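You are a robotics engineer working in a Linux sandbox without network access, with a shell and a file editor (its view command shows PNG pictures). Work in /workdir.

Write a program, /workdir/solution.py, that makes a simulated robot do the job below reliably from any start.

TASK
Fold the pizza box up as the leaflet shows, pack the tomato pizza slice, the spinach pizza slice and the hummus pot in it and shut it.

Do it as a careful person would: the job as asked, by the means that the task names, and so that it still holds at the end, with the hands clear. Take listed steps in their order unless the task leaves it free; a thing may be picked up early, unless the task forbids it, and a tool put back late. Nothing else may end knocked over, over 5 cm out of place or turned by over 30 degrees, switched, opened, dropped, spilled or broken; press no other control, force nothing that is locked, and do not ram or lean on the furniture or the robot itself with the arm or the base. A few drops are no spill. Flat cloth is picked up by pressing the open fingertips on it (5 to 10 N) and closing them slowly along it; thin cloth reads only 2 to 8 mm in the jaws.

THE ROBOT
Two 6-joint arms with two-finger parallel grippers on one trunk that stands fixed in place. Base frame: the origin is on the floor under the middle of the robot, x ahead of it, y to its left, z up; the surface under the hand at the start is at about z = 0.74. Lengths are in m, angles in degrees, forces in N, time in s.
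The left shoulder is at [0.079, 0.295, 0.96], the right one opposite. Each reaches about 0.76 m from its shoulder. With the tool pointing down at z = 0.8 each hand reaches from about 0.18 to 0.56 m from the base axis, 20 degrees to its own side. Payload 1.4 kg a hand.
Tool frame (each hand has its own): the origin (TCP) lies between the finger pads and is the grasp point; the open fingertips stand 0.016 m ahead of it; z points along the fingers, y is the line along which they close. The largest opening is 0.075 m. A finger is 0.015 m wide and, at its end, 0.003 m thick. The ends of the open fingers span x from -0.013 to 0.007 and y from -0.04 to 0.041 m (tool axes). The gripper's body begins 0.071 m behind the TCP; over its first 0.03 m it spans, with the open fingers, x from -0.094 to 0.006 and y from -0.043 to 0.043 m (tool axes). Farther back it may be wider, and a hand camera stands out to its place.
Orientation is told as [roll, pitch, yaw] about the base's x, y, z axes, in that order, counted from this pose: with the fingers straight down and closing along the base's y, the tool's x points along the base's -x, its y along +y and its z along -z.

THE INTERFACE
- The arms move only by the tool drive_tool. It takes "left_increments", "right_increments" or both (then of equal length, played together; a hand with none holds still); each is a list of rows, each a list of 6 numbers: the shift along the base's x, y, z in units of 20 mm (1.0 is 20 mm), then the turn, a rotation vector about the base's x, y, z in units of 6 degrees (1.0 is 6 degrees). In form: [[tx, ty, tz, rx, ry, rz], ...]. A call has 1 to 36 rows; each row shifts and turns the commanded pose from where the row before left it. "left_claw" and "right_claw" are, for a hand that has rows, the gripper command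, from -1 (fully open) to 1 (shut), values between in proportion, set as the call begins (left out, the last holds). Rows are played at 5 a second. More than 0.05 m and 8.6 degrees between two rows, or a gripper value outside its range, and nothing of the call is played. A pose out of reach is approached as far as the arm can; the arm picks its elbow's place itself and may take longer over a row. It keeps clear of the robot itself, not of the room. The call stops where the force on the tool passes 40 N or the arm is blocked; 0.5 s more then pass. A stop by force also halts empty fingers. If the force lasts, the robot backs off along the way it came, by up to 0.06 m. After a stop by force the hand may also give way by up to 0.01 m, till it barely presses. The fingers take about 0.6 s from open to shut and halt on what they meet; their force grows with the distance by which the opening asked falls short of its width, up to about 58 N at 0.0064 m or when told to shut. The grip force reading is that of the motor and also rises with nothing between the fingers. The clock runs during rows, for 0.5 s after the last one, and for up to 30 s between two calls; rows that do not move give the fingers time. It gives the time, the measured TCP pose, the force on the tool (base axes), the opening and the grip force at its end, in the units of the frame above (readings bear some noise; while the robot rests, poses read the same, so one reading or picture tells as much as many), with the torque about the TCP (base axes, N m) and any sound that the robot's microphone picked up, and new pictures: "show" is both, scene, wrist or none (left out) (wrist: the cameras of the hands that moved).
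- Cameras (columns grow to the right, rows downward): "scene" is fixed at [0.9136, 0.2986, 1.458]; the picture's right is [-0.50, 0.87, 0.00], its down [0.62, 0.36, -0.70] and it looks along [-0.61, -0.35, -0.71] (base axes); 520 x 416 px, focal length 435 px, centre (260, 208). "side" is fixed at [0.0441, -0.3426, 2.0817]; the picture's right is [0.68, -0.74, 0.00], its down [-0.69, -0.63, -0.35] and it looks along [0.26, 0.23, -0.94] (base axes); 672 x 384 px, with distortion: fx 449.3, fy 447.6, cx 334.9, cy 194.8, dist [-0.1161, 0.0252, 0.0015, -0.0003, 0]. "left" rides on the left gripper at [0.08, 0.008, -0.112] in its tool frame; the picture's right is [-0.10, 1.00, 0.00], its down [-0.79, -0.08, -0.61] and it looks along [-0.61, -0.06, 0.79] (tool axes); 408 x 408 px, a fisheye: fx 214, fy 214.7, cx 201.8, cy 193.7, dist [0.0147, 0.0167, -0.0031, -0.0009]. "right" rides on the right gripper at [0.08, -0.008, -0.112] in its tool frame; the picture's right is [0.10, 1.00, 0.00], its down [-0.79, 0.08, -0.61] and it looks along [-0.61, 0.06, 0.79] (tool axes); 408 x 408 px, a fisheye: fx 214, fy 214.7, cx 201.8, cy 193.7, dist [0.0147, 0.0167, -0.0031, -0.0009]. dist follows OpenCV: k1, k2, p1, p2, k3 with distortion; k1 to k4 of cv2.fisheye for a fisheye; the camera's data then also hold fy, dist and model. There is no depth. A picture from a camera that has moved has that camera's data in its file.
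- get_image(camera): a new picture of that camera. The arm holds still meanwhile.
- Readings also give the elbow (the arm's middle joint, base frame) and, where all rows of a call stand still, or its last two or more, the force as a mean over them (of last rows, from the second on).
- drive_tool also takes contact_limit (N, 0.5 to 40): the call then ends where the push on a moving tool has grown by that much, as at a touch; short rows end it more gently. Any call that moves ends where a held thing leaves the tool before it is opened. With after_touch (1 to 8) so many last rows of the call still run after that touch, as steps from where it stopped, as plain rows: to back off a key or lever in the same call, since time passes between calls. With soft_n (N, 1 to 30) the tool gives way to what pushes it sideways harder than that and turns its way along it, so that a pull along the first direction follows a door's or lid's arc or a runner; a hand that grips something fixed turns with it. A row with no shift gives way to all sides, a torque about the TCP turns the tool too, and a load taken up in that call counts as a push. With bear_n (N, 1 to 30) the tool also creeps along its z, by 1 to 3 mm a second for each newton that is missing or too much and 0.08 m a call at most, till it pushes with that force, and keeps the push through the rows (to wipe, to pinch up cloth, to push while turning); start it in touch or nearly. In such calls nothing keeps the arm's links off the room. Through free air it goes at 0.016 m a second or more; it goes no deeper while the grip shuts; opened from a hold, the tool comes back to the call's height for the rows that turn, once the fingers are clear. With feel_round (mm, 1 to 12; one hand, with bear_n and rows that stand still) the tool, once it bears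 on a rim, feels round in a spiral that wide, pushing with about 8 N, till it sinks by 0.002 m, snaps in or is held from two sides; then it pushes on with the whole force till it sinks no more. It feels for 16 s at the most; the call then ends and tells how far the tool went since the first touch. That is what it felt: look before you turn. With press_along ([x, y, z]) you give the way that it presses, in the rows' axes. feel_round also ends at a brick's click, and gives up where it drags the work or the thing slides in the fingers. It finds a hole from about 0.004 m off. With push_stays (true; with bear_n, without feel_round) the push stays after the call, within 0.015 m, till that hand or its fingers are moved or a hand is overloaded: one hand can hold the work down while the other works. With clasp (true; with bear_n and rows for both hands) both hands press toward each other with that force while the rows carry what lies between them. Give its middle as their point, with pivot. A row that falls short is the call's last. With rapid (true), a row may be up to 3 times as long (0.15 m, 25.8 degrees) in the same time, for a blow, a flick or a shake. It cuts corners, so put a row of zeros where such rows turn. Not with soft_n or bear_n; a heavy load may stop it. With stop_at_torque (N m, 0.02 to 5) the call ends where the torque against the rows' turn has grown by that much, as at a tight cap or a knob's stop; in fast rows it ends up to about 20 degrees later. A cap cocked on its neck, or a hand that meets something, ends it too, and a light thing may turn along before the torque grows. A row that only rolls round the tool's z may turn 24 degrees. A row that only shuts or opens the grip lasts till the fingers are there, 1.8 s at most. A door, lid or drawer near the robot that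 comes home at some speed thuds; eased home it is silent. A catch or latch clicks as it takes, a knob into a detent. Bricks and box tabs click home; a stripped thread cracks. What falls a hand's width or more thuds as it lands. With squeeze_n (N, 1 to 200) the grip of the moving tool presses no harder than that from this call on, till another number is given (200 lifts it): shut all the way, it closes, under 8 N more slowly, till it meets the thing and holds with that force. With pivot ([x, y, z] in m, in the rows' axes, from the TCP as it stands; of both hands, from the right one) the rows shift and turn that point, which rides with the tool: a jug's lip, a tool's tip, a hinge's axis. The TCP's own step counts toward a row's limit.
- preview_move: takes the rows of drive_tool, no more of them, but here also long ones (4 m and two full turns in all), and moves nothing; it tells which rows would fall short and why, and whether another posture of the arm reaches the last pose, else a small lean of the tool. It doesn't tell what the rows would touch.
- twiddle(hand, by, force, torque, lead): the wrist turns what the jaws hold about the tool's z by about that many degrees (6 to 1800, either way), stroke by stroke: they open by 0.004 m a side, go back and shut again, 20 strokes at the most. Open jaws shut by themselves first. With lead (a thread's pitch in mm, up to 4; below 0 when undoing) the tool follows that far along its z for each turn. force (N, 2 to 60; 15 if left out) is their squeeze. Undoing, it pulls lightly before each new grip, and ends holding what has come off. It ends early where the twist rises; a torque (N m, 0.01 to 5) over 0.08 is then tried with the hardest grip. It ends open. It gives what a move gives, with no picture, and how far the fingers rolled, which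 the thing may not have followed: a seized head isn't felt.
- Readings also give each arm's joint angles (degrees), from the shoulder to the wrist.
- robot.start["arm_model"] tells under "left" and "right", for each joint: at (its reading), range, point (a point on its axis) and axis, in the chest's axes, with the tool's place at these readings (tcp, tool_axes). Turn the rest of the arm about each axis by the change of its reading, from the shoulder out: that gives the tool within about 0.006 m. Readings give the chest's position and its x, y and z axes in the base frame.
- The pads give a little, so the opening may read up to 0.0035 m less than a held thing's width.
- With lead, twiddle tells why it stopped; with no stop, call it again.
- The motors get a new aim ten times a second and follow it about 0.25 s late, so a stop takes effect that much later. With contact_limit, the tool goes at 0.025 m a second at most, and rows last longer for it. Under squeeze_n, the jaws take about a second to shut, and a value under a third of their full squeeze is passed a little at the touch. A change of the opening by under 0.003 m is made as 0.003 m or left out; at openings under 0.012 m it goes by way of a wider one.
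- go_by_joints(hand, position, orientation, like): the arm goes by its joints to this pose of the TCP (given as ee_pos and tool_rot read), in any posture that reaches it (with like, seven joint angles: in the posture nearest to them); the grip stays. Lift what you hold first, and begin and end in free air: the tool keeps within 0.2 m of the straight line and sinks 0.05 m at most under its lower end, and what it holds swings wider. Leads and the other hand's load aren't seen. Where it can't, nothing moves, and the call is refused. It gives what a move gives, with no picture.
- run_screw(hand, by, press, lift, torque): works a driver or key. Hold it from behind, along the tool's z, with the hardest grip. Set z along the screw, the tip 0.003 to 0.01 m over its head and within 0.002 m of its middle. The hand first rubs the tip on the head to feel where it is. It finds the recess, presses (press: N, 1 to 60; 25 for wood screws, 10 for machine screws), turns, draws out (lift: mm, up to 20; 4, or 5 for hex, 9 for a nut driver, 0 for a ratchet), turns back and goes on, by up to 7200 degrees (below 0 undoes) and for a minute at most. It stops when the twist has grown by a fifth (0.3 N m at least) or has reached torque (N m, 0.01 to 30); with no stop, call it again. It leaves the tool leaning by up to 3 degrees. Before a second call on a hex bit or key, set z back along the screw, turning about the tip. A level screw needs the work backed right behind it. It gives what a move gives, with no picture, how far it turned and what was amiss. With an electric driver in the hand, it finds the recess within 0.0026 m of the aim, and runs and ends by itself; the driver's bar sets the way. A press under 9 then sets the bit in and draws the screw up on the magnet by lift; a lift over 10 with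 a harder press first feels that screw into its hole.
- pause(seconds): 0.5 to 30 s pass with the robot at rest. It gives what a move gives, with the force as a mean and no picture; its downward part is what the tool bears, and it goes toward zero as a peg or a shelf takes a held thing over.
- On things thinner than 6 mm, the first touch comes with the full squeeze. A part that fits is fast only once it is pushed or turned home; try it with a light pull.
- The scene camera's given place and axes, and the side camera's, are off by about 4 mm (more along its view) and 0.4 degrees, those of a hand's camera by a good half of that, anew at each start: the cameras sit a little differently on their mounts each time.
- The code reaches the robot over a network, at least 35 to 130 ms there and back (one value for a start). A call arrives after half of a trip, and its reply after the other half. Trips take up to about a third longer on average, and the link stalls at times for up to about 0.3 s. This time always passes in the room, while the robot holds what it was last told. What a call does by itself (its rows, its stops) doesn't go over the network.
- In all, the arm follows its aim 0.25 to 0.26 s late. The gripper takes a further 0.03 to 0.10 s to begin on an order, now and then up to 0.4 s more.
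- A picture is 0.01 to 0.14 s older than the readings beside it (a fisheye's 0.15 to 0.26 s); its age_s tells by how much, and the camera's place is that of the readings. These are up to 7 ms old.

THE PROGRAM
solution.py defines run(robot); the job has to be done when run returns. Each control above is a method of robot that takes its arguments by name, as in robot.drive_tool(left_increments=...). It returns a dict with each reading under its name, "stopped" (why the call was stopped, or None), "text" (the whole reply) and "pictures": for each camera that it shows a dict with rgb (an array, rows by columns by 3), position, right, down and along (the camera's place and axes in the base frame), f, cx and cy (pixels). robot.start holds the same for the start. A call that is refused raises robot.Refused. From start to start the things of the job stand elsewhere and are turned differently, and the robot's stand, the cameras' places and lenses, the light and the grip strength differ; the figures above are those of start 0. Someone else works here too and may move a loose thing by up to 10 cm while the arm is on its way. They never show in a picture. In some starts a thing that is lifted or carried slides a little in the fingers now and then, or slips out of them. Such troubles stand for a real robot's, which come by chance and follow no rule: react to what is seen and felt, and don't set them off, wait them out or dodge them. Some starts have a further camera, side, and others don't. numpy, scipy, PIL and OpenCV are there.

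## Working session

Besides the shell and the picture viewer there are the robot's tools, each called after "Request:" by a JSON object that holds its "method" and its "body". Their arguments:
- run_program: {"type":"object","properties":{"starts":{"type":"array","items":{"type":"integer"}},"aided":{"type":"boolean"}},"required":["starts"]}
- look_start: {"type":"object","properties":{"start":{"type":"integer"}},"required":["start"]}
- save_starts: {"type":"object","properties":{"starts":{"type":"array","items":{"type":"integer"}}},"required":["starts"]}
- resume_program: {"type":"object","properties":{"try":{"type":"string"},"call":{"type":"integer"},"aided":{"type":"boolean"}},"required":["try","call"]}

Start 0 reads:
t: 0.0
left_ee_pos: [0.3251, 0.2224, 0.9732]
left_tool_rot: [-0.7, 0.1, -0.3]
left_force: [-0.1, 0.6, -1.0]
left_wrist_torque: [0.05, -0.02, 0.01]
left_opening: 0.075
left_grasp_force: 0.0
left_joint angles: [13.8, 10.1, 0.0, 95.2, 74.7, 89.3, 13.4]
left_elbow: [0.124, 0.284, 1.2201]
right_ee_pos: [0.2618, -0.0637, 0.9826]
right_tool_rot: [0.5, 0.5, 0.8]
right_force: [-0.7, -0.1, 0.0]
right_wrist_torque: [-0.02, 0.01, 0.0]
right_opening: 0.075
right_grasp_force: 0.1
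right_joint angles: [43.6, 15.3, 0.0, 86.7, 78.0, 89.3, 42.8]
right_elbow: [0.1251, -0.238, 1.2152]
chest position: [-0.0001, -0.0001, 0.96]
chest axes: [[1.0, -0.0002, 0.0], [0.0002, 1.0, 0.0], [0.0, 0.0, 1.0]]
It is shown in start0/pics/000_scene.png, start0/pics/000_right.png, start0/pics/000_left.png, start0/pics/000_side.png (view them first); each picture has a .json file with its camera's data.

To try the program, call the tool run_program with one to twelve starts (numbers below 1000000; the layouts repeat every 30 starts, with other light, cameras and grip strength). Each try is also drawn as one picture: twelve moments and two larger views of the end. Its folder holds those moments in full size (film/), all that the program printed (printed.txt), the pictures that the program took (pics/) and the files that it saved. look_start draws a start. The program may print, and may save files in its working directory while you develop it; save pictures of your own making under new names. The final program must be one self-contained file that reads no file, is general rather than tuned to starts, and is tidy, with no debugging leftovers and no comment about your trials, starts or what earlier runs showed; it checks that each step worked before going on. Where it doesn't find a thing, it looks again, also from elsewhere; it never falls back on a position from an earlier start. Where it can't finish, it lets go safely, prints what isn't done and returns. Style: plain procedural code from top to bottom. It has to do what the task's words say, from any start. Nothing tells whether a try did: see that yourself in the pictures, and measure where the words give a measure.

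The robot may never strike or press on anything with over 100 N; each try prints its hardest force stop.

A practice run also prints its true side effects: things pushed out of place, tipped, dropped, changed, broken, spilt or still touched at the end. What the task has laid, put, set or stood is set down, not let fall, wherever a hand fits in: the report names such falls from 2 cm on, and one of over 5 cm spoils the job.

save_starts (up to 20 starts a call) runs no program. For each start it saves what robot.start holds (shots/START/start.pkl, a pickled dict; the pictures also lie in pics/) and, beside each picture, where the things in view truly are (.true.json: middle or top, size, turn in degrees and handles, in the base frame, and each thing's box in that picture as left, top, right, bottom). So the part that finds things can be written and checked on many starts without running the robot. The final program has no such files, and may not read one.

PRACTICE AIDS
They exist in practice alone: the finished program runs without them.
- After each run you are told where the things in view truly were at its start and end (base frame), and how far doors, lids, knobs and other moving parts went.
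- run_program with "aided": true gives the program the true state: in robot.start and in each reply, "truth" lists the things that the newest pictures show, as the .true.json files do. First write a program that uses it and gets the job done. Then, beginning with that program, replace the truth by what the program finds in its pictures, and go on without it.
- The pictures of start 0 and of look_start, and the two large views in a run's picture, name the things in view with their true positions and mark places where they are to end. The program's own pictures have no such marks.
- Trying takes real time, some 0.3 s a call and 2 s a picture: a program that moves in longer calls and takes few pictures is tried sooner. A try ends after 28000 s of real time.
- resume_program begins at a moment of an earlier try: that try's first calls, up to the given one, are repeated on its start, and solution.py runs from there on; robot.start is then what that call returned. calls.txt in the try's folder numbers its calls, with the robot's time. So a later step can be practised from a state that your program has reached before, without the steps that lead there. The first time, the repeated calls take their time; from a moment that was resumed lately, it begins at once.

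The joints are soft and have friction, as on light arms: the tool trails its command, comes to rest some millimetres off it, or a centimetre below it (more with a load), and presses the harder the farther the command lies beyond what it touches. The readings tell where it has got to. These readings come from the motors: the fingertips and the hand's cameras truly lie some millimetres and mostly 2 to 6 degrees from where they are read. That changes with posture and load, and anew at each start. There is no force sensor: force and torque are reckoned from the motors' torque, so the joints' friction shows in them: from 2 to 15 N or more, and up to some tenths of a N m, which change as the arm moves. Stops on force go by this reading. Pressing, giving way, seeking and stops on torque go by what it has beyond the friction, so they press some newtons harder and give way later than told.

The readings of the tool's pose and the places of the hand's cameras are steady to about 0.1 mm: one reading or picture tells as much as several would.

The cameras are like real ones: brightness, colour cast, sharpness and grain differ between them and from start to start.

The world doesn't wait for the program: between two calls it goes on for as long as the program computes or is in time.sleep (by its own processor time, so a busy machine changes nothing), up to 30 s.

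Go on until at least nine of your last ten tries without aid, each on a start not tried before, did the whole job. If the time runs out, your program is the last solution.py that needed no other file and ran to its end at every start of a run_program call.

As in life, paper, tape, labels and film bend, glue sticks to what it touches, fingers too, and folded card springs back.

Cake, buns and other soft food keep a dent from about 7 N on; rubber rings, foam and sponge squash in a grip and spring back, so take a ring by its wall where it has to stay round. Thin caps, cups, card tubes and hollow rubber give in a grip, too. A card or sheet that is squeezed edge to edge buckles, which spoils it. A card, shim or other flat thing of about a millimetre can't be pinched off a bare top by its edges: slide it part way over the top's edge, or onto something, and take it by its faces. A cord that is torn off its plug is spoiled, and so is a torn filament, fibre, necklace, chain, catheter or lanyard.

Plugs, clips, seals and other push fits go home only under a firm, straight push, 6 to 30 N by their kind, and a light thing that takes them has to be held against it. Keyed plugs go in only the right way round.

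```bash
cd /workdir; ls -laR . | head -50; cat start0/pics/*.json | head -150; nproc; python3 -V
```

```text
.:
total 16
drwxr-xr-x  4 agent agent 4096 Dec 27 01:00 .
drwxr-xr-x 22 root  root  4096 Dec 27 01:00 ..
drwxr-xr-x  2 agent agent 4096 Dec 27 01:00 pics
drwxr-xr-x  3 agent agent 4096 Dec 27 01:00 start0

./pics:
total 8
drwxr-xr-x 2 agent agent 4096 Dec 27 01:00 .
drwxr-xr-x 4 agent agent 4096 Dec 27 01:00 ..

./start0:
total 12
drwxr-xr-x 3 agent agent 4096 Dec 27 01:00 .
drwxr-xr-x 4 agent agent 4096 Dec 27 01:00 ..
drwxr-xr-x 2 agent agent 4096 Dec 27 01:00 pics

./start0/pics:
total 1208
drwxr-xr-x 2 agent agent   4096 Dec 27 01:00 .
drwxr-xr-x 3 agent agent   4096 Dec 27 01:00 ..
-rw-r--r-- 1 agent agent    276 Jan  1  1970 000_left.json
-rw-r--r-- 1 agent agent 251537 Jan  1  1970 000_left.png
-rw-r--r-- 1 agent agent    275 Jan  1  1970 000_right.json
-rw-r--r-- 1 agent agent 231534 Jan  1  1970 000_right.png
-rw-r--r-- 1 agent agent    191 Jan  1  1970 000_scene.json
-rw-r--r-- 1 agent agent 348819 Jan  1  1970 000_scene.png
-rw-r--r-- 1 agent agent    277 Jan  1  1970 000_side.json
-rw-r--r-- 1 agent agent 370493 Jan  1  1970 000_side.png
{"position": [0.2464, 0.2322, 1.0851], "right": [0.1036, 0.9945, -0.0133], "down": [0.7868, -0.0738, 0.6129], "along": [0.6086, -0.074, -0.7901], "f": 214.0, "cx": 201.8, "cy": 193.7, "fy": 214.7, "dist": [0.0147, 0.0167, -0.0031, -0.0009], "model": "fisheye", "age_s": 0.202}{"position": [0.1833, -0.0747, 1.0953], "right": [-0.1104, 0.9938, 0.0083], "down": [0.7908, 0.0828, 0.6066], "along": [0.6022, 0.0736, -0.795], "f": 214.0, "cx": 201.8, "cy": 193.7, "fy": 214.7, "dist": [0.0147, 0.0167, -0.0031, -0.0009], "model": "fisheye", "age_s": 0.177}{"position": [0.9136, 0.2986, 1.458], "right": [-0.5, 0.866, 0.0], "down":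 [0.6168, 0.3561, -0.702], "along": [-0.6079, -0.351, -0.7122], "f": 434.7, "cx": 260.0, "cy": 208.0, "age_s": 0.104}{"position": [0.0441, -0.3426, 2.0817], "right": [0.6764, -0.7365, 0.0], "down": [-0.6907, -0.6343, -0.3474], "along": [0.2558, 0.235, -0.9377], "f": 449.3, "cx": 334.9, "cy": 194.8, "fy": 447.6, "dist": [-0.1161, 0.0252, 0.0015, -0.0003, 0], "model": "radial", "age_s": 0.111}2
Python 3.13.15
```

View /workdir/start0/pics/000_scene.png

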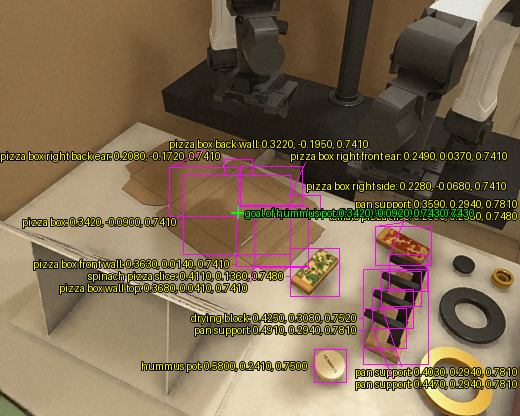

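View /workdir/start0/pics/000_side.png

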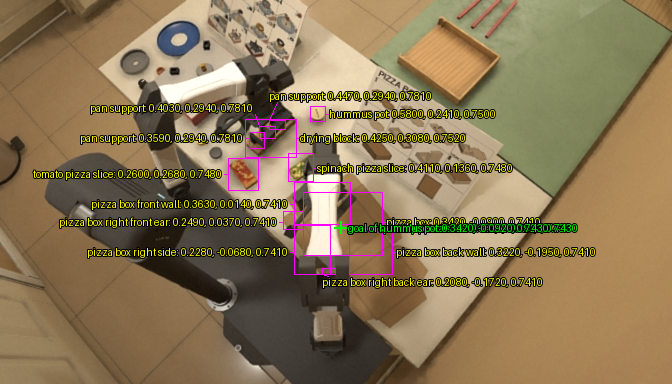

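View /workdir/start0/pics/000_left.png

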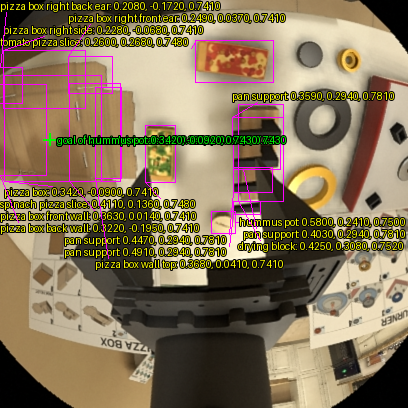

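View /workdir/start0/pics/000_right.png

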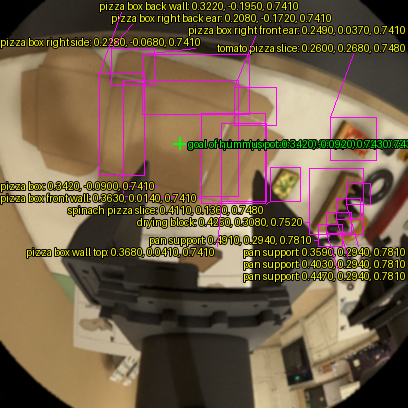

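Request:
{"method": "save_starts", "body": {"starts": [0,1,2,3,4,5,6,7,8,9,10,11,12,13,14,15,16,17,18,19]}}

```text
shots/0: start.pkl, pics/000_scene.true.json, pics/000_right.true.json, pics/000_left.true.json, pics/000_side.true.json
shots/1: start.pkl, pics/000_scene.true.json, pics/000_right.true.json, pics/000_left.true.json, pics/000_side.true.json
shots/2: start.pkl, pics/000_scene.true.json, pics/000_right.true.json, pics/000_left.true.json, pics/000_side.true.json
shots/3: start.pkl, pics/000_scene.true.json, pics/000_right.true.json, pics/000_left.true.json, pics/000_side.true.json
shots/4: start.pkl, pics/000_scene.true.json, pics/000_right.true.json, pics/000_left.true.json, pics/000_side.true.json
shots/5: start.pkl, pics/000_scene.true.json, pics/000_right.true.json, pics/000_left.true.json, pics/000_side.true.json
shots/6: start.pkl, pics/000_scene.true.json, pics/000_right.true.json, pics/000_left.true.json, pics/000_side.true.json
shots/7: start.pkl, pics/000_scene.true.json, pics/000_right.true.json, pics/000_left.true.json, pics/000_side.true.json
shots/8: start.pkl, pics/000_scene.true.json, pics/000_right.true.json, pics/000_left.true.json, pics/000_side.true.json
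shots/9: start.pkl, pics/000_scene.true.json, pics/000_right.true.json, pics/000_left.true.json, pics/000_side.true.json
shots/10: start.pkl, pics/000_scene.true.json, pics/000_right.true.json, pics/000_left.true.json, pics/000_side.true.json
shots/11: start.pkl, pics/000_scene.true.json, pics/000_right.true.json, pics/000_left.true.json, pics/000_side.true.json
shots/12: start.pkl, pics/000_scene.true.json, pics/000_right.true.json, pics/000_left.true.json, pics/000_side.true.json
shots/13: start.pkl, pics/000_scene.true.json, pics/000_right.true.json, pics/000_left.true.json, pics/000_side.true.json
shots/14: start.pkl, pics/000_scene.true.json, pics/000_right.true.json, pics/000_left.true.json, pics/000_side.true.json
shots/15: start.pkl, pics/000_scene.true.json, pics/000_right.true.json, pics/000_left.true.json, pics/000_side.true.json
shots/16: start.pkl, pics/000_scene.true.json, pics/000_right.true.json, pics/000_left.true.json, pics/000_side.true.json
shots/17: start.pkl, pics/000_scene.true.json, pics/000_right.true.json, pics/000_left.true.json, pics/000_side.true.json
shots/18: start.pkl, pics/000_scene.true.json, pics/000_right.true.json, pics/000_left.true.json, pics/000_side.true.json
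shots/19: start.pkl, pics/000_scene.true.json, pics/000_right.true.json, pics/000_left.true.json, pics/000_side.true.json
```

Request:
{"method": "save_starts", "body": {"starts": [20,21,22,23,24,25,26,27,28,29]}}

```text
shots/20: start.pkl, pics/000_scene.true.json, pics/000_right.true.json, pics/000_left.true.json, pics/000_side.true.json
shots/21: start.pkl, pics/000_scene.true.json, pics/000_right.true.json, pics/000_left.true.json, pics/000_side.true.json
shots/22: start.pkl, pics/000_scene.true.json, pics/000_right.true.json, pics/000_left.true.json, pics/000_side.true.json
shots/23: start.pkl, pics/000_scene.true.json, pics/000_right.true.json, pics/000_left.true.json, pics/000_side.true.json
shots/24: start.pkl, pics/000_scene.true.json, pics/000_right.true.json, pics/000_left.true.json, pics/000_side.true.json
shots/25: start.pkl, pics/000_scene.true.json, pics/000_right.true.json, pics/000_left.true.json, pics/000_side.true.json
shots/26: start.pkl, pics/000_scene.true.json, pics/000_right.true.json, pics/000_left.true.json, pics/000_side.true.json
shots/27: start.pkl, pics/000_scene.true.json, pics/000_right.true.json, pics/000_left.true.json, pics/000_side.true.json
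shots/28: start.pkl, pics/000_scene.true.json, pics/000_right.true.json, pics/000_left.true.json, pics/000_side.true.json
shots/29: start.pkl, pics/000_scene.true.json, pics/000_right.true.json, pics/000_left.true.json, pics/000_side.true.json
```

```bash
cd /workdir; ls shots/0 shots/0/pics; python3 -c "
import pickle,json
s=pickle.load(open('shots/0/start.pkl','rb'))
for k,v in s.items():
    if k=='pictures':
        for c,p in v.items(): print(c,{a:(b if a!='rgb' else b.shape) for a,b in p.items()})
    else: print(k,v)
"; cat shots/0/pics/000_scene.true.json
```

```text
shots/0:
pics
start.pkl

shots/0/pics:
000_left.json
000_left.png
000_left.true.json
000_right.json
000_right.png
000_right.true.json
000_scene.json
000_scene.png
000_scene.true.json
000_side.json
000_side.png
000_side.true.json
stopped None
text t: 0.0
left_ee_pos: [0.3251, 0.2224, 0.9732]
left_tool_rot: [-0.7, 0.1, -0.3]
left_force: [-0.1, 0.6, -1.0]
left_wrist_torque: [0.05, -0.02, 0.01]
left_opening: 0.075
left_grasp_force: 0.0
left_joint angles: [13.8, 10.1, 0.0, 95.2, 74.7, 89.3, 13.4]
left_elbow: [0.124, 0.284, 1.2201]
right_ee_pos: [0.2618, -0.0637, 0.9826]
right_tool_rot: [0.5, 0.5, 0.8]
right_force: [-0.7, -0.1, 0.0]
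right_wrist_torque: [-0.02, 0.01, 0.0]
right_opening: 0.075
right_grasp_force: 0.1
right_joint angles: [43.6, 15.3, 0.0, 86.7, 78.0, 89.3, 42.8]
right_elbow: [0.1251, -0.238, 1.2152]
chest position: [-0.0001, -0.0001, 0.96]
chest axes: [[1.0, -0.0002, 0.0], [0.0002, 1.0, 0.0], [0.0, 0.0, 1.0]]
t 0.0
left_ee_pos [0.3251, 0.2224, 0.9732]
left_tool_rot [-0.7, 0.1, -0.3]
left_force [-0.1, 0.6, -1.0]
left_wrist_torque [0.05, -0.02, 0.01]
left_opening 0.075
left_grasp_force 0.0
left_joint angles [13.8, 10.1, 0.0, 95.2, 74.7, 89.3, 13.4]
left_elbow [0.124, 0.284, 1.2201]
right_ee_pos [0.2618, -0.0637, 0.9826]
right_tool_rot [0.5, 0.5, 0.8]
right_force [-0.7, -0.1, 0.0]
right_wrist_torque [-0.02, 0.01, 0.0]
right_opening 0.075
right_grasp_force 0.1
right_joint angles [43.6, 15.3, 0.0, 86.7, 78.0, 89.3, 42.8]
right_elbow [0.1251, -0.238, 1.2152]
chest position [-0.0001, -0.0001, 0.96]
chest axes [[1.0, -0.0002, 0.0], [0.0002, 1.0, 0.0], [0.0, 0.0, 1.0]]
scene {'position': array([0.9136, 0.2986, 1.458 ]), 'right': array([-0.5  ,  0.866,  0.   ]), 'down': array([ 0.6168,  0.3561, -0.702 ]), 'along': array([-0.6079, -0.351 , -0.7122]), 'f': 434.7, 'cx': 260.0, 'cy': 208.0, 'age_s': 0.104, 'rgb': (416, 520, 3)}
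right {'position': array([ 0.1833, -0.0747,  1.0953]), 'right': array([-0.1104,  0.9938,  0.0083]), 'down': array([0.7908, 0.0828, 0.6066]), 'along': array([ 0.6022,  0.0736, -0.795 ]), 'f': 214.0, 'cx': 201.8, 'cy': 193.7, 'fy': 214.7, 'dist': array([ 0.0147,  0.0167, -0.0031, -0.0009]), 'model': 'fisheye', 'age_s': 0.177, 'rgb': (408, 408, 3)}
left {'position': array([0.2464, 0.2322, 1.0851]), 'right': array([ 0.1036,  0.9945, -0.0133]), 'down': array([ 0.7868, -0.0738,  0.6129]), 'along': array([ 0.6086, -0.074 , -0.7901]), 'f': 214.0, 'cx': 201.8, 'cy': 193.7, 'fy': 214.7, 'dist': array([ 0.0147,  0.0167, -0.0031, -0.0009]), 'model': 'fisheye', 'age_s': 0.202, 'rgb': (408, 408, 3)}
side {'position': array([ 0.0441, -0.3426,  2.0817]), 'right': array([ 0.6764, -0.7365,  0.    ]), 'down': array([-0.6907, -0.6343, -0.3474]), 'along': array([ 0.2558,  0.235 , -0.9377]), 'f': 449.3, 'cx': 334.9, 'cy': 194.8, 'fy': 447.6, 'dist': array([-0.1161,  0.0252,  0.0015, -0.0003,  0.    ]), 'model': 'radial', 'age_s': 0.111, 'rgb': (384, 672, 3)}
arm_model {'left': {'at': [13.76, 10.1, 0.0, 95.17, 74.66, 89.29, 13.42], 'range': [[-148.0, 173.0], [-88.0, 118.0], [0.0, 0.0], [2.0, 175.0], [-88.0, 88.0], [2.0, 178.0], [-118.0, 118.0]], 'point': [[0.06, 0.3, -0.0409], [0.0794, 0.2952, 0.0], [0.0794, 0.2952, 0.0], [0.1244, 0.2842, 0.2599], [0.3693, 0.2243, 0.2533], [0.4078, 0.2149, 0.1793], [0.3693, 0.2238, 0.144]], 'axis': [[0.0, 0.0, -1.0], [0.2378, 0.9713, 0.0], [0.0, 0.0, 0.0], [0.2378, 0.9713, 0.0], [0.2378, 0.9713, 0.0], [0.9713, -0.2378, 0.0013], [0.0017, 0.0124, 0.9999]], 'slides': [False, False, False, False, False, False, False], 'tcp': [0.3251, 0.2225, 0.0131], 'tool_axes': [[-1.0, 0.0059, 0.0016], [0.0059, 0.9999, -0.0124], [-0.0017, -0.0124, -0.9999]]}, 'right': {'at': [43.59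, 15.28, 0.0, 86.72, 78.04, 89.29, 42.82], 'range': [[-148.0, 173.0], [-88.0, 118.0], [0.0, 0.0], [2.0, 175.0], [-88.0, 88.0], [2.0, 178.0], [-118.0, 118.0]], 'point': [[0.06, -0.3, -0.0409], [0.0745, -0.2862, 0.0], [0.0745, -0.2862, 0.0], [0.1248, -0.2382, 0.2547], [0.3075, -0.0644, 0.2624], [0.336, -0.0372, 0.1884], [0.3071, -0.0642, 0.1532]], 'axis': [[0.0, 0.0, 1.0], [-0.6895, 0.7243, 0.0], [0.0, 0.0, 0.0], [-0.6895, 0.7243, 0.0], [-0.6895, 0.7243, 0.0], [-0.7243, -0.6895, 0.0007], [-0.0091, 0.0086, -0.9999]], 'slides': [False, False, False, False, False, False, False], 'tcp': [0.2619, -0.0636, 0.0226], 'tool_axes': [[-0.9999, -0.0134, 0.009], [-0.0133, 0.9999, 0.0087], [-0.0091, 0.0086, -0.9999]]}}
{"time_s": 0.0, "things": [{"name": "pizza box", "centre": [0.342, -0.09, 0.741], "size": [0.183, 0.163, 0.003], "yaw": 169.0, "tilt": 0, "foot_top_z": [0.74, 0.743], "box": [183, 175, 290, 254]}, {"name": "tomato pizza slice", "centre": [0.26, 0.268, 0.748], "size": [0.048, 0.104, 0.016], "yaw": 170.0, "tilt": 0, "foot_top_z": [0.74, 0.756], "box": [375, 226, 431, 265]}, {"name": "pizza box inside", "top": [0.342, -0.092, 0.743], "size": [0.156, 0.126], "yaw": 169.0}, {"name": "spinach pizza slice", "centre": [0.411, 0.136, 0.748], "size": [0.048, 0.104, 0.016], "yaw": -100.0, "tilt": 0, "foot_top_z": [0.74, 0.756], "box": [290, 248, 339, 296]}, {"name": "hummus pot", "centre": [0.58, 0.241, 0.75], "size": [0.052, 0.052, 0.021], "yaw": 59.0, "tilt": 0, "foot_top_z": [0.74, 0.761], "box": [314, 349, 346, 382]}, {"name": "pan support", "centre": [0.359, 0.294, 0.781], "size": [0.068, 0.012, 0.074], "yaw": 90.0, "tilt": 2, "foot_top_z": [0.743, 0.82], "box": [389, 254, 427, 291]}, {"name": "pan support", "centre": [0.403, 0.294, 0.781], "size": [0.068, 0.012, 0.074], "yaw":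 90.0, "tilt": 2, "foot_top_z": [0.743, 0.82], "box": [381, 271, 421, 306]}, {"name": "pan support", "centre": [0.447, 0.294, 0.781], "size": [0.068, 0.012, 0.074], "yaw": 90.0, "tilt": 2, "foot_top_z": [0.743, 0.82], "box": [372, 289, 413, 328]}, {"name": "pizza box right side", "centre": [0.228, -0.068, 0.741], "moves": "turns", "axis": [0.19, 0.98, 0.0], "pivot": [0.253, -0.073, 0.741], "now": 0.0, "shut_open": [90.0, 0.0], "box": [240, 166, 302, 205]}, {"name": "drying block", "centre": [0.425, 0.308, 0.752], "size": [0.06, 0.176, 0.024], "yaw": -90.0, "tilt": 0, "foot_top_z": [0.74, 0.764], "box": [363, 269, 428, 364]}, {"name": "pizza box right front ear", "centre": [0.249, 0.037, 0.741], "handles": [[0.258, 0.059, 0.741]], "moves": "turns", "axis": [0.98, -0.19, 0.0], "pivot": [0.243, 0.009, 0.741], "now": -0.0, "shut_open": [90.0, 0.0], "box": [290, 195, 320, 217]}, {"name": "pan support", "centre": [0.491, 0.294, 0.781], "size": [0.068, 0.012, 0.074], "yaw": 90.0, "tilt": 2, "foot_top_z": [0.743, 0.82], "box": [363, 308, 406, 348]}, {"name": "pizza box right back ear", "centre": [0.208, -0.172, 0.741], "handles": [[0.208, -0.193, 0.741]], "moves": "turns", "axis": [-0.98, 0.19, 0.0], "pivot": [0.213, -0.145, 0.741], "now": 0.0, "shut_open": [90.0, 0.0], "box": [224, 159, 252, 175]}, {"name": "pizza box front wall", "centre": [0.363, 0.014, 0.741], "moves": "turns", "axis": [0.98, -0.19, 0.0], "pivot": [0.358, -0.01, 0.741], "now": -0.0, "shut_open": [90.0, 0.0], "box": [236, 206, 308, 266]}, {"name": "pizza box back wall", "centre": [0.322, -0.195, 0.741], "moves": "turns", "axis": [-0.98, 0.19, 0.0], "pivot": [0.327, -0.171, 0.741], "now": -0.0, "shut_open": [90.0, 0.0], "box": [169, 167, 238, 216]}, {"name": "pizza box wall top", "centre": [0.368, 0.041, 0.741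], "moves": "turns", "axis": [0.98, -0.19, 0.0], "pivot": [0.367, 0.038, 0.741], "now": -0.0, "shut_open": [90.0, 0.0], "box": [254, 217, 308, 267]}]}
```

```bash
cd /workdir; mkdir -p tmp; python3 -c "
import pickle,json,cv2,numpy as np
s=pickle.load(open('shots/0/start.pkl','rb'))
for c in ['scene','left','right','side']:
    im=s[c]['rgb'] if c in s else s['pictures'][c]['rgb']
    cv2.imwrite(f'tmp/s0_{c}.png',cv2.resize(im[:,:,::-1],None,fx=2.5,fy=2.5,interpolation=cv2.INTER_CUBIC))
print(s.keys())
"; for c in left right side; do python3 -c "
import json
for t in json.load(open('shots/0/pics/000_$c.true.json'))['things']: print({k:v for k,v in t.items() if k!='box'})"; echo; done
```

```text
dict_keys(['stopped', 'text', 't', 'left_ee_pos', 'left_tool_rot', 'left_force', 'left_wrist_torque', 'left_opening', 'left_grasp_force', 'left_joint angles', 'left_elbow', 'right_ee_pos', 'right_tool_rot', 'right_force', 'right_wrist_torque', 'right_opening', 'right_grasp_force', 'right_joint angles', 'right_elbow', 'chest position', 'chest axes', 'pictures', 'arm_model'])
{'name': 'pizza box', 'centre': [0.342, -0.09, 0.741], 'size': [0.183, 0.163, 0.003], 'yaw': 169.0, 'tilt': 0, 'foot_top_z': [0.74, 0.743]}
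{'name': 'tomato pizza slice', 'centre': [0.26, 0.268, 0.748], 'size': [0.048, 0.104, 0.016], 'yaw': 170.0, 'tilt': 0, 'foot_top_z': [0.74, 0.756]}
{'name': 'pizza box inside', 'top': [0.342, -0.092, 0.743], 'size': [0.156, 0.126], 'yaw': 169.0}
{'name': 'spinach pizza slice', 'centre': [0.411, 0.136, 0.748], 'size': [0.048, 0.104, 0.016], 'yaw': -100.0, 'tilt': 0, 'foot_top_z': [0.74, 0.756]}
{'name': 'hummus pot', 'centre': [0.58, 0.241, 0.75], 'size': [0.052, 0.052, 0.021], 'yaw': 59.0, 'tilt': 0, 'foot_top_z': [0.74, 0.761]}
{'name': 'pan support', 'centre': [0.359, 0.294, 0.781], 'size': [0.068, 0.012, 0.074], 'yaw': 90.0, 'tilt': 2, 'foot_top_z': [0.743, 0.82]}
{'name': 'pan support', 'centre': [0.403, 0.294, 0.781], 'size': [0.068, 0.012, 0.074], 'yaw': 90.0, 'tilt': 2, 'foot_top_z': [0.743, 0.82]}
{'name': 'pan support', 'centre': [0.447, 0.294, 0.781], 'size': [0.068, 0.012, 0.074], 'yaw': 90.0, 'tilt': 2, 'foot_top_z': [0.743, 0.82]}
{'name': 'pizza box right side', 'centre': [0.228, -0.068, 0.741], 'moves': 'turns', 'axis': [0.19, 0.98, 0.0], 'pivot': [0.253, -0.073, 0.741], 'now': 0.0, 'shut_open': [90.0, 0.0]}
{'name': 'drying block', 'centre': [0.425, 0.308, 0.752], 'size': [0.06, 0.176, 0.024], 'yaw': -90.0, 'tilt': 0, 'foot_top_z': [0.74, 0.764]}
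{'name': 'pizza box right front ear', 'centre': [0.249, 0.037, 0.741], 'handles': [[0.258, 0.059, 0.741]], 'moves': 'turns', 'axis': [0.98, -0.19, 0.0], 'pivot': [0.243, 0.009, 0.741], 'now': -0.0, 'shut_open': [90.0, 0.0]}
{'name': 'pan support', 'centre': [0.491, 0.294, 0.781], 'size': [0.068, 0.012, 0.074], 'yaw': 90.0, 'tilt': 2, 'foot_top_z': [0.743, 0.82]}
{'name': 'pizza box right back ear', 'centre': [0.208, -0.172, 0.741], 'handles': [[0.208, -0.193, 0.741]], 'moves': 'turns', 'axis': [-0.98, 0.19, 0.0], 'pivot': [0.213, -0.145, 0.741], 'now': 0.0, 'shut_open': [90.0, 0.0]}
{'name': 'pizza box front wall', 'centre': [0.363, 0.014, 0.741], 'moves': 'turns', 'axis': [0.98, -0.19, 0.0], 'pivot': [0.358, -0.01, 0.741], 'now': -0.0, 'shut_open': [90.0, 0.0]}
{'name': 'pizza box back wall', 'centre': [0.322, -0.195, 0.741], 'moves': 'turns', 'axis': [-0.98, 0.19, 0.0], 'pivot': [0.327, -0.171, 0.741], 'now': -0.0, 'shut_open': [90.0, 0.0]}
{'name': 'pizza box wall top', 'centre': [0.368, 0.041, 0.741], 'moves': 'turns', 'axis': [0.98, -0.19, 0.0], 'pivot': [0.367, 0.038, 0.741], 'now': -0.0, 'shut_open': [90.0, 0.0]}

{'name': 'pizza box', 'centre': [0.342, -0.09, 0.741], 'size': [0.183, 0.163, 0.003], 'yaw': 169.0, 'tilt': 0, 'foot_top_z': [0.74, 0.743]}
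{'name': 'tomato pizza slice', 'centre': [0.26, 0.268, 0.748], 'size': [0.048, 0.104, 0.016], 'yaw': 170.0, 'tilt': 0, 'foot_top_z': [0.74, 0.756]}
{'name': 'pizza box inside', 'top': [0.342, -0.092, 0.743], 'size': [0.156, 0.126], 'yaw': 169.0}
{'name': 'spinach pizza slice', 'centre': [0.411, 0.136, 0.748], 'size': [0.048, 0.104, 0.016], 'yaw': -100.0, 'tilt': 0, 'foot_top_z': [0.74, 0.756]}
{'name': 'hummus pot', 'centre': [0.58, 0.241, 0.75], 'size': [0.052, 0.052, 0.021], 'yaw': 59.0, 'tilt': 0, 'foot_top_z': [0.74, 0.761]}
{'name': 'pan support', 'centre': [0.359, 0.294, 0.781], 'size': [0.068, 0.012, 0.074], 'yaw': 90.0, 'tilt': 2, 'foot_top_z': [0.743, 0.82]}
{'name': 'pan support', 'centre': [0.403, 0.294, 0.781], 'size': [0.068, 0.012, 0.074], 'yaw': 90.0, 'tilt': 2, 'foot_top_z': [0.743, 0.82]}
{'name': 'pan support', 'centre': [0.447, 0.294, 0.781], 'size': [0.068, 0.012, 0.074], 'yaw': 90.0, 'tilt': 2, 'foot_top_z': [0.743, 0.82]}
{'name': 'pizza box right side', 'centre': [0.228, -0.068, 0.741], 'moves': 'turns', 'axis': [0.19, 0.98, 0.0], 'pivot': [0.253, -0.073, 0.741], 'now': 0.0, 'shut_open': [90.0, 0.0]}
{'name': 'drying block', 'centre': [0.425, 0.308, 0.752], 'size': [0.06, 0.176, 0.024], 'yaw': -90.0, 'tilt': 0, 'foot_top_z': [0.74, 0.764]}
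{'name': 'pizza box right front ear', 'centre': [0.249, 0.037, 0.741], 'handles': [[0.258, 0.059, 0.741]], 'moves': 'turns', 'axis': [0.98, -0.19, 0.0], 'pivot': [0.243, 0.009, 0.741], 'now': -0.0, 'shut_open': [90.0, 0.0]}
{'name': 'pan support', 'centre': [0.491, 0.294, 0.781], 'size': [0.068, 0.012, 0.074], 'yaw': 90.0, 'tilt': 2, 'foot_top_z': [0.743, 0.82]}
{'name': 'pizza box right back ear', 'centre': [0.208, -0.172, 0.741], 'handles': [[0.208, -0.193, 0.741]], 'moves': 'turns', 'axis': [-0.98, 0.19, 0.0], 'pivot': [0.213, -0.145, 0.741], 'now': 0.0, 'shut_open': [90.0, 0.0]}
{'name': 'pizza box front wall', 'centre': [0.363, 0.014, 0.741], 'moves': 'turns', 'axis': [0.98, -0.19, 0.0], 'pivot': [0.358, -0.01, 0.741], 'now': -0.0, 'shut_open': [90.0, 0.0]}
{'name': 'pizza box back wall', 'centre': [0.322, -0.195, 0.741], 'moves': 'turns', 'axis': [-0.98, 0.19, 0.0], 'pivot': [0.327, -0.171, 0.741], 'now': -0.0, 'shut_open': [90.0, 0.0]}
{'name': 'pizza box wall top', 'centre': [0.368, 0.041, 0.741], 'moves': 'turns', 'axis': [0.98, -0.19, 0.0], 'pivot': [0.367, 0.038, 0.741], 'now': -0.0, 'shut_open': [90.0, 0.0]}

{'name': 'pizza box', 'centre': [0.342, -0.09, 0.741], 'size': [0.183, 0.163, 0.003], 'yaw': 169.0, 'tilt': 0, 'foot_top_z': [0.74, 0.743]}
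{'name': 'tomato pizza slice', 'centre': [0.26, 0.268, 0.748], 'size': [0.048, 0.104, 0.016], 'yaw': 170.0, 'tilt': 0, 'foot_top_z': [0.74, 0.756]}
{'name': 'pizza box inside', 'top': [0.342, -0.092, 0.743], 'size': [0.156, 0.126], 'yaw': 169.0}
{'name': 'spinach pizza slice', 'centre': [0.411, 0.136, 0.748], 'size': [0.048, 0.104, 0.016], 'yaw': -100.0, 'tilt': 0, 'foot_top_z': [0.74, 0.756]}
{'name': 'hummus pot', 'centre': [0.58, 0.241, 0.75], 'size': [0.052, 0.052, 0.021], 'yaw': 59.0, 'tilt': 0, 'foot_top_z': [0.74, 0.761]}
{'name': 'pan support', 'centre': [0.359, 0.294, 0.781], 'size': [0.068, 0.012, 0.074], 'yaw': 90.0, 'tilt': 2, 'foot_top_z': [0.743, 0.82]}
{'name': 'pan support', 'centre': [0.403, 0.294, 0.781], 'size': [0.068, 0.012, 0.074], 'yaw': 90.0, 'tilt': 2, 'foot_top_z': [0.743, 0.82]}
{'name': 'pan support', 'centre': [0.447, 0.294, 0.781], 'size': [0.068, 0.012, 0.074], 'yaw': 90.0, 'tilt': 2, 'foot_top_z': [0.743, 0.82]}
{'name': 'pizza box right side', 'centre': [0.228, -0.068, 0.741], 'moves': 'turns', 'axis': [0.19, 0.98, 0.0], 'pivot': [0.253, -0.073, 0.741], 'now': 0.0, 'shut_open': [90.0, 0.0]}
{'name': 'drying block', 'centre': [0.425, 0.308, 0.752], 'size': [0.06, 0.176, 0.024], 'yaw': -90.0, 'tilt': 0, 'foot_top_z': [0.74, 0.764]}
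{'name': 'pizza box right front ear', 'centre': [0.249, 0.037, 0.741], 'handles': [[0.258, 0.059, 0.741]], 'moves': 'turns', 'axis': [0.98, -0.19, 0.0], 'pivot': [0.243, 0.009, 0.741], 'now': -0.0, 'shut_open': [90.0, 0.0]}
{'name': 'pan support', 'centre': [0.491, 0.294, 0.781], 'size': [0.068, 0.012, 0.074], 'yaw': 90.0, 'tilt': 2, 'foot_top_z': [0.743, 0.82]}
{'name': 'pizza box right back ear', 'centre': [0.208, -0.172, 0.741], 'handles': [[0.208, -0.193, 0.741]], 'moves': 'turns', 'axis': [-0.98, 0.19, 0.0], 'pivot': [0.213, -0.145, 0.741], 'now': 0.0, 'shut_open': [90.0, 0.0]}
{'name': 'pizza box front wall', 'centre': [0.363, 0.014, 0.741], 'moves': 'turns', 'axis': [0.98, -0.19, 0.0], 'pivot': [0.358, -0.01, 0.741], 'now': -0.0, 'shut_open': [90.0, 0.0]}
{'name': 'pizza box back wall', 'centre': [0.322, -0.195, 0.741], 'moves': 'turns', 'axis': [-0.98, 0.19, 0.0], 'pivot': [0.327, -0.171, 0.741], 'now': -0.0, 'shut_open': [90.0, 0.0]}
{'name': 'pizza box wall top', 'centre': [0.368, 0.041, 0.741], 'moves': 'turns', 'axis': [0.98, -0.19, 0.0], 'pivot': [0.367, 0.038, 0.741], 'now': -0.0, 'shut_open': [90.0, 0.0]}
```

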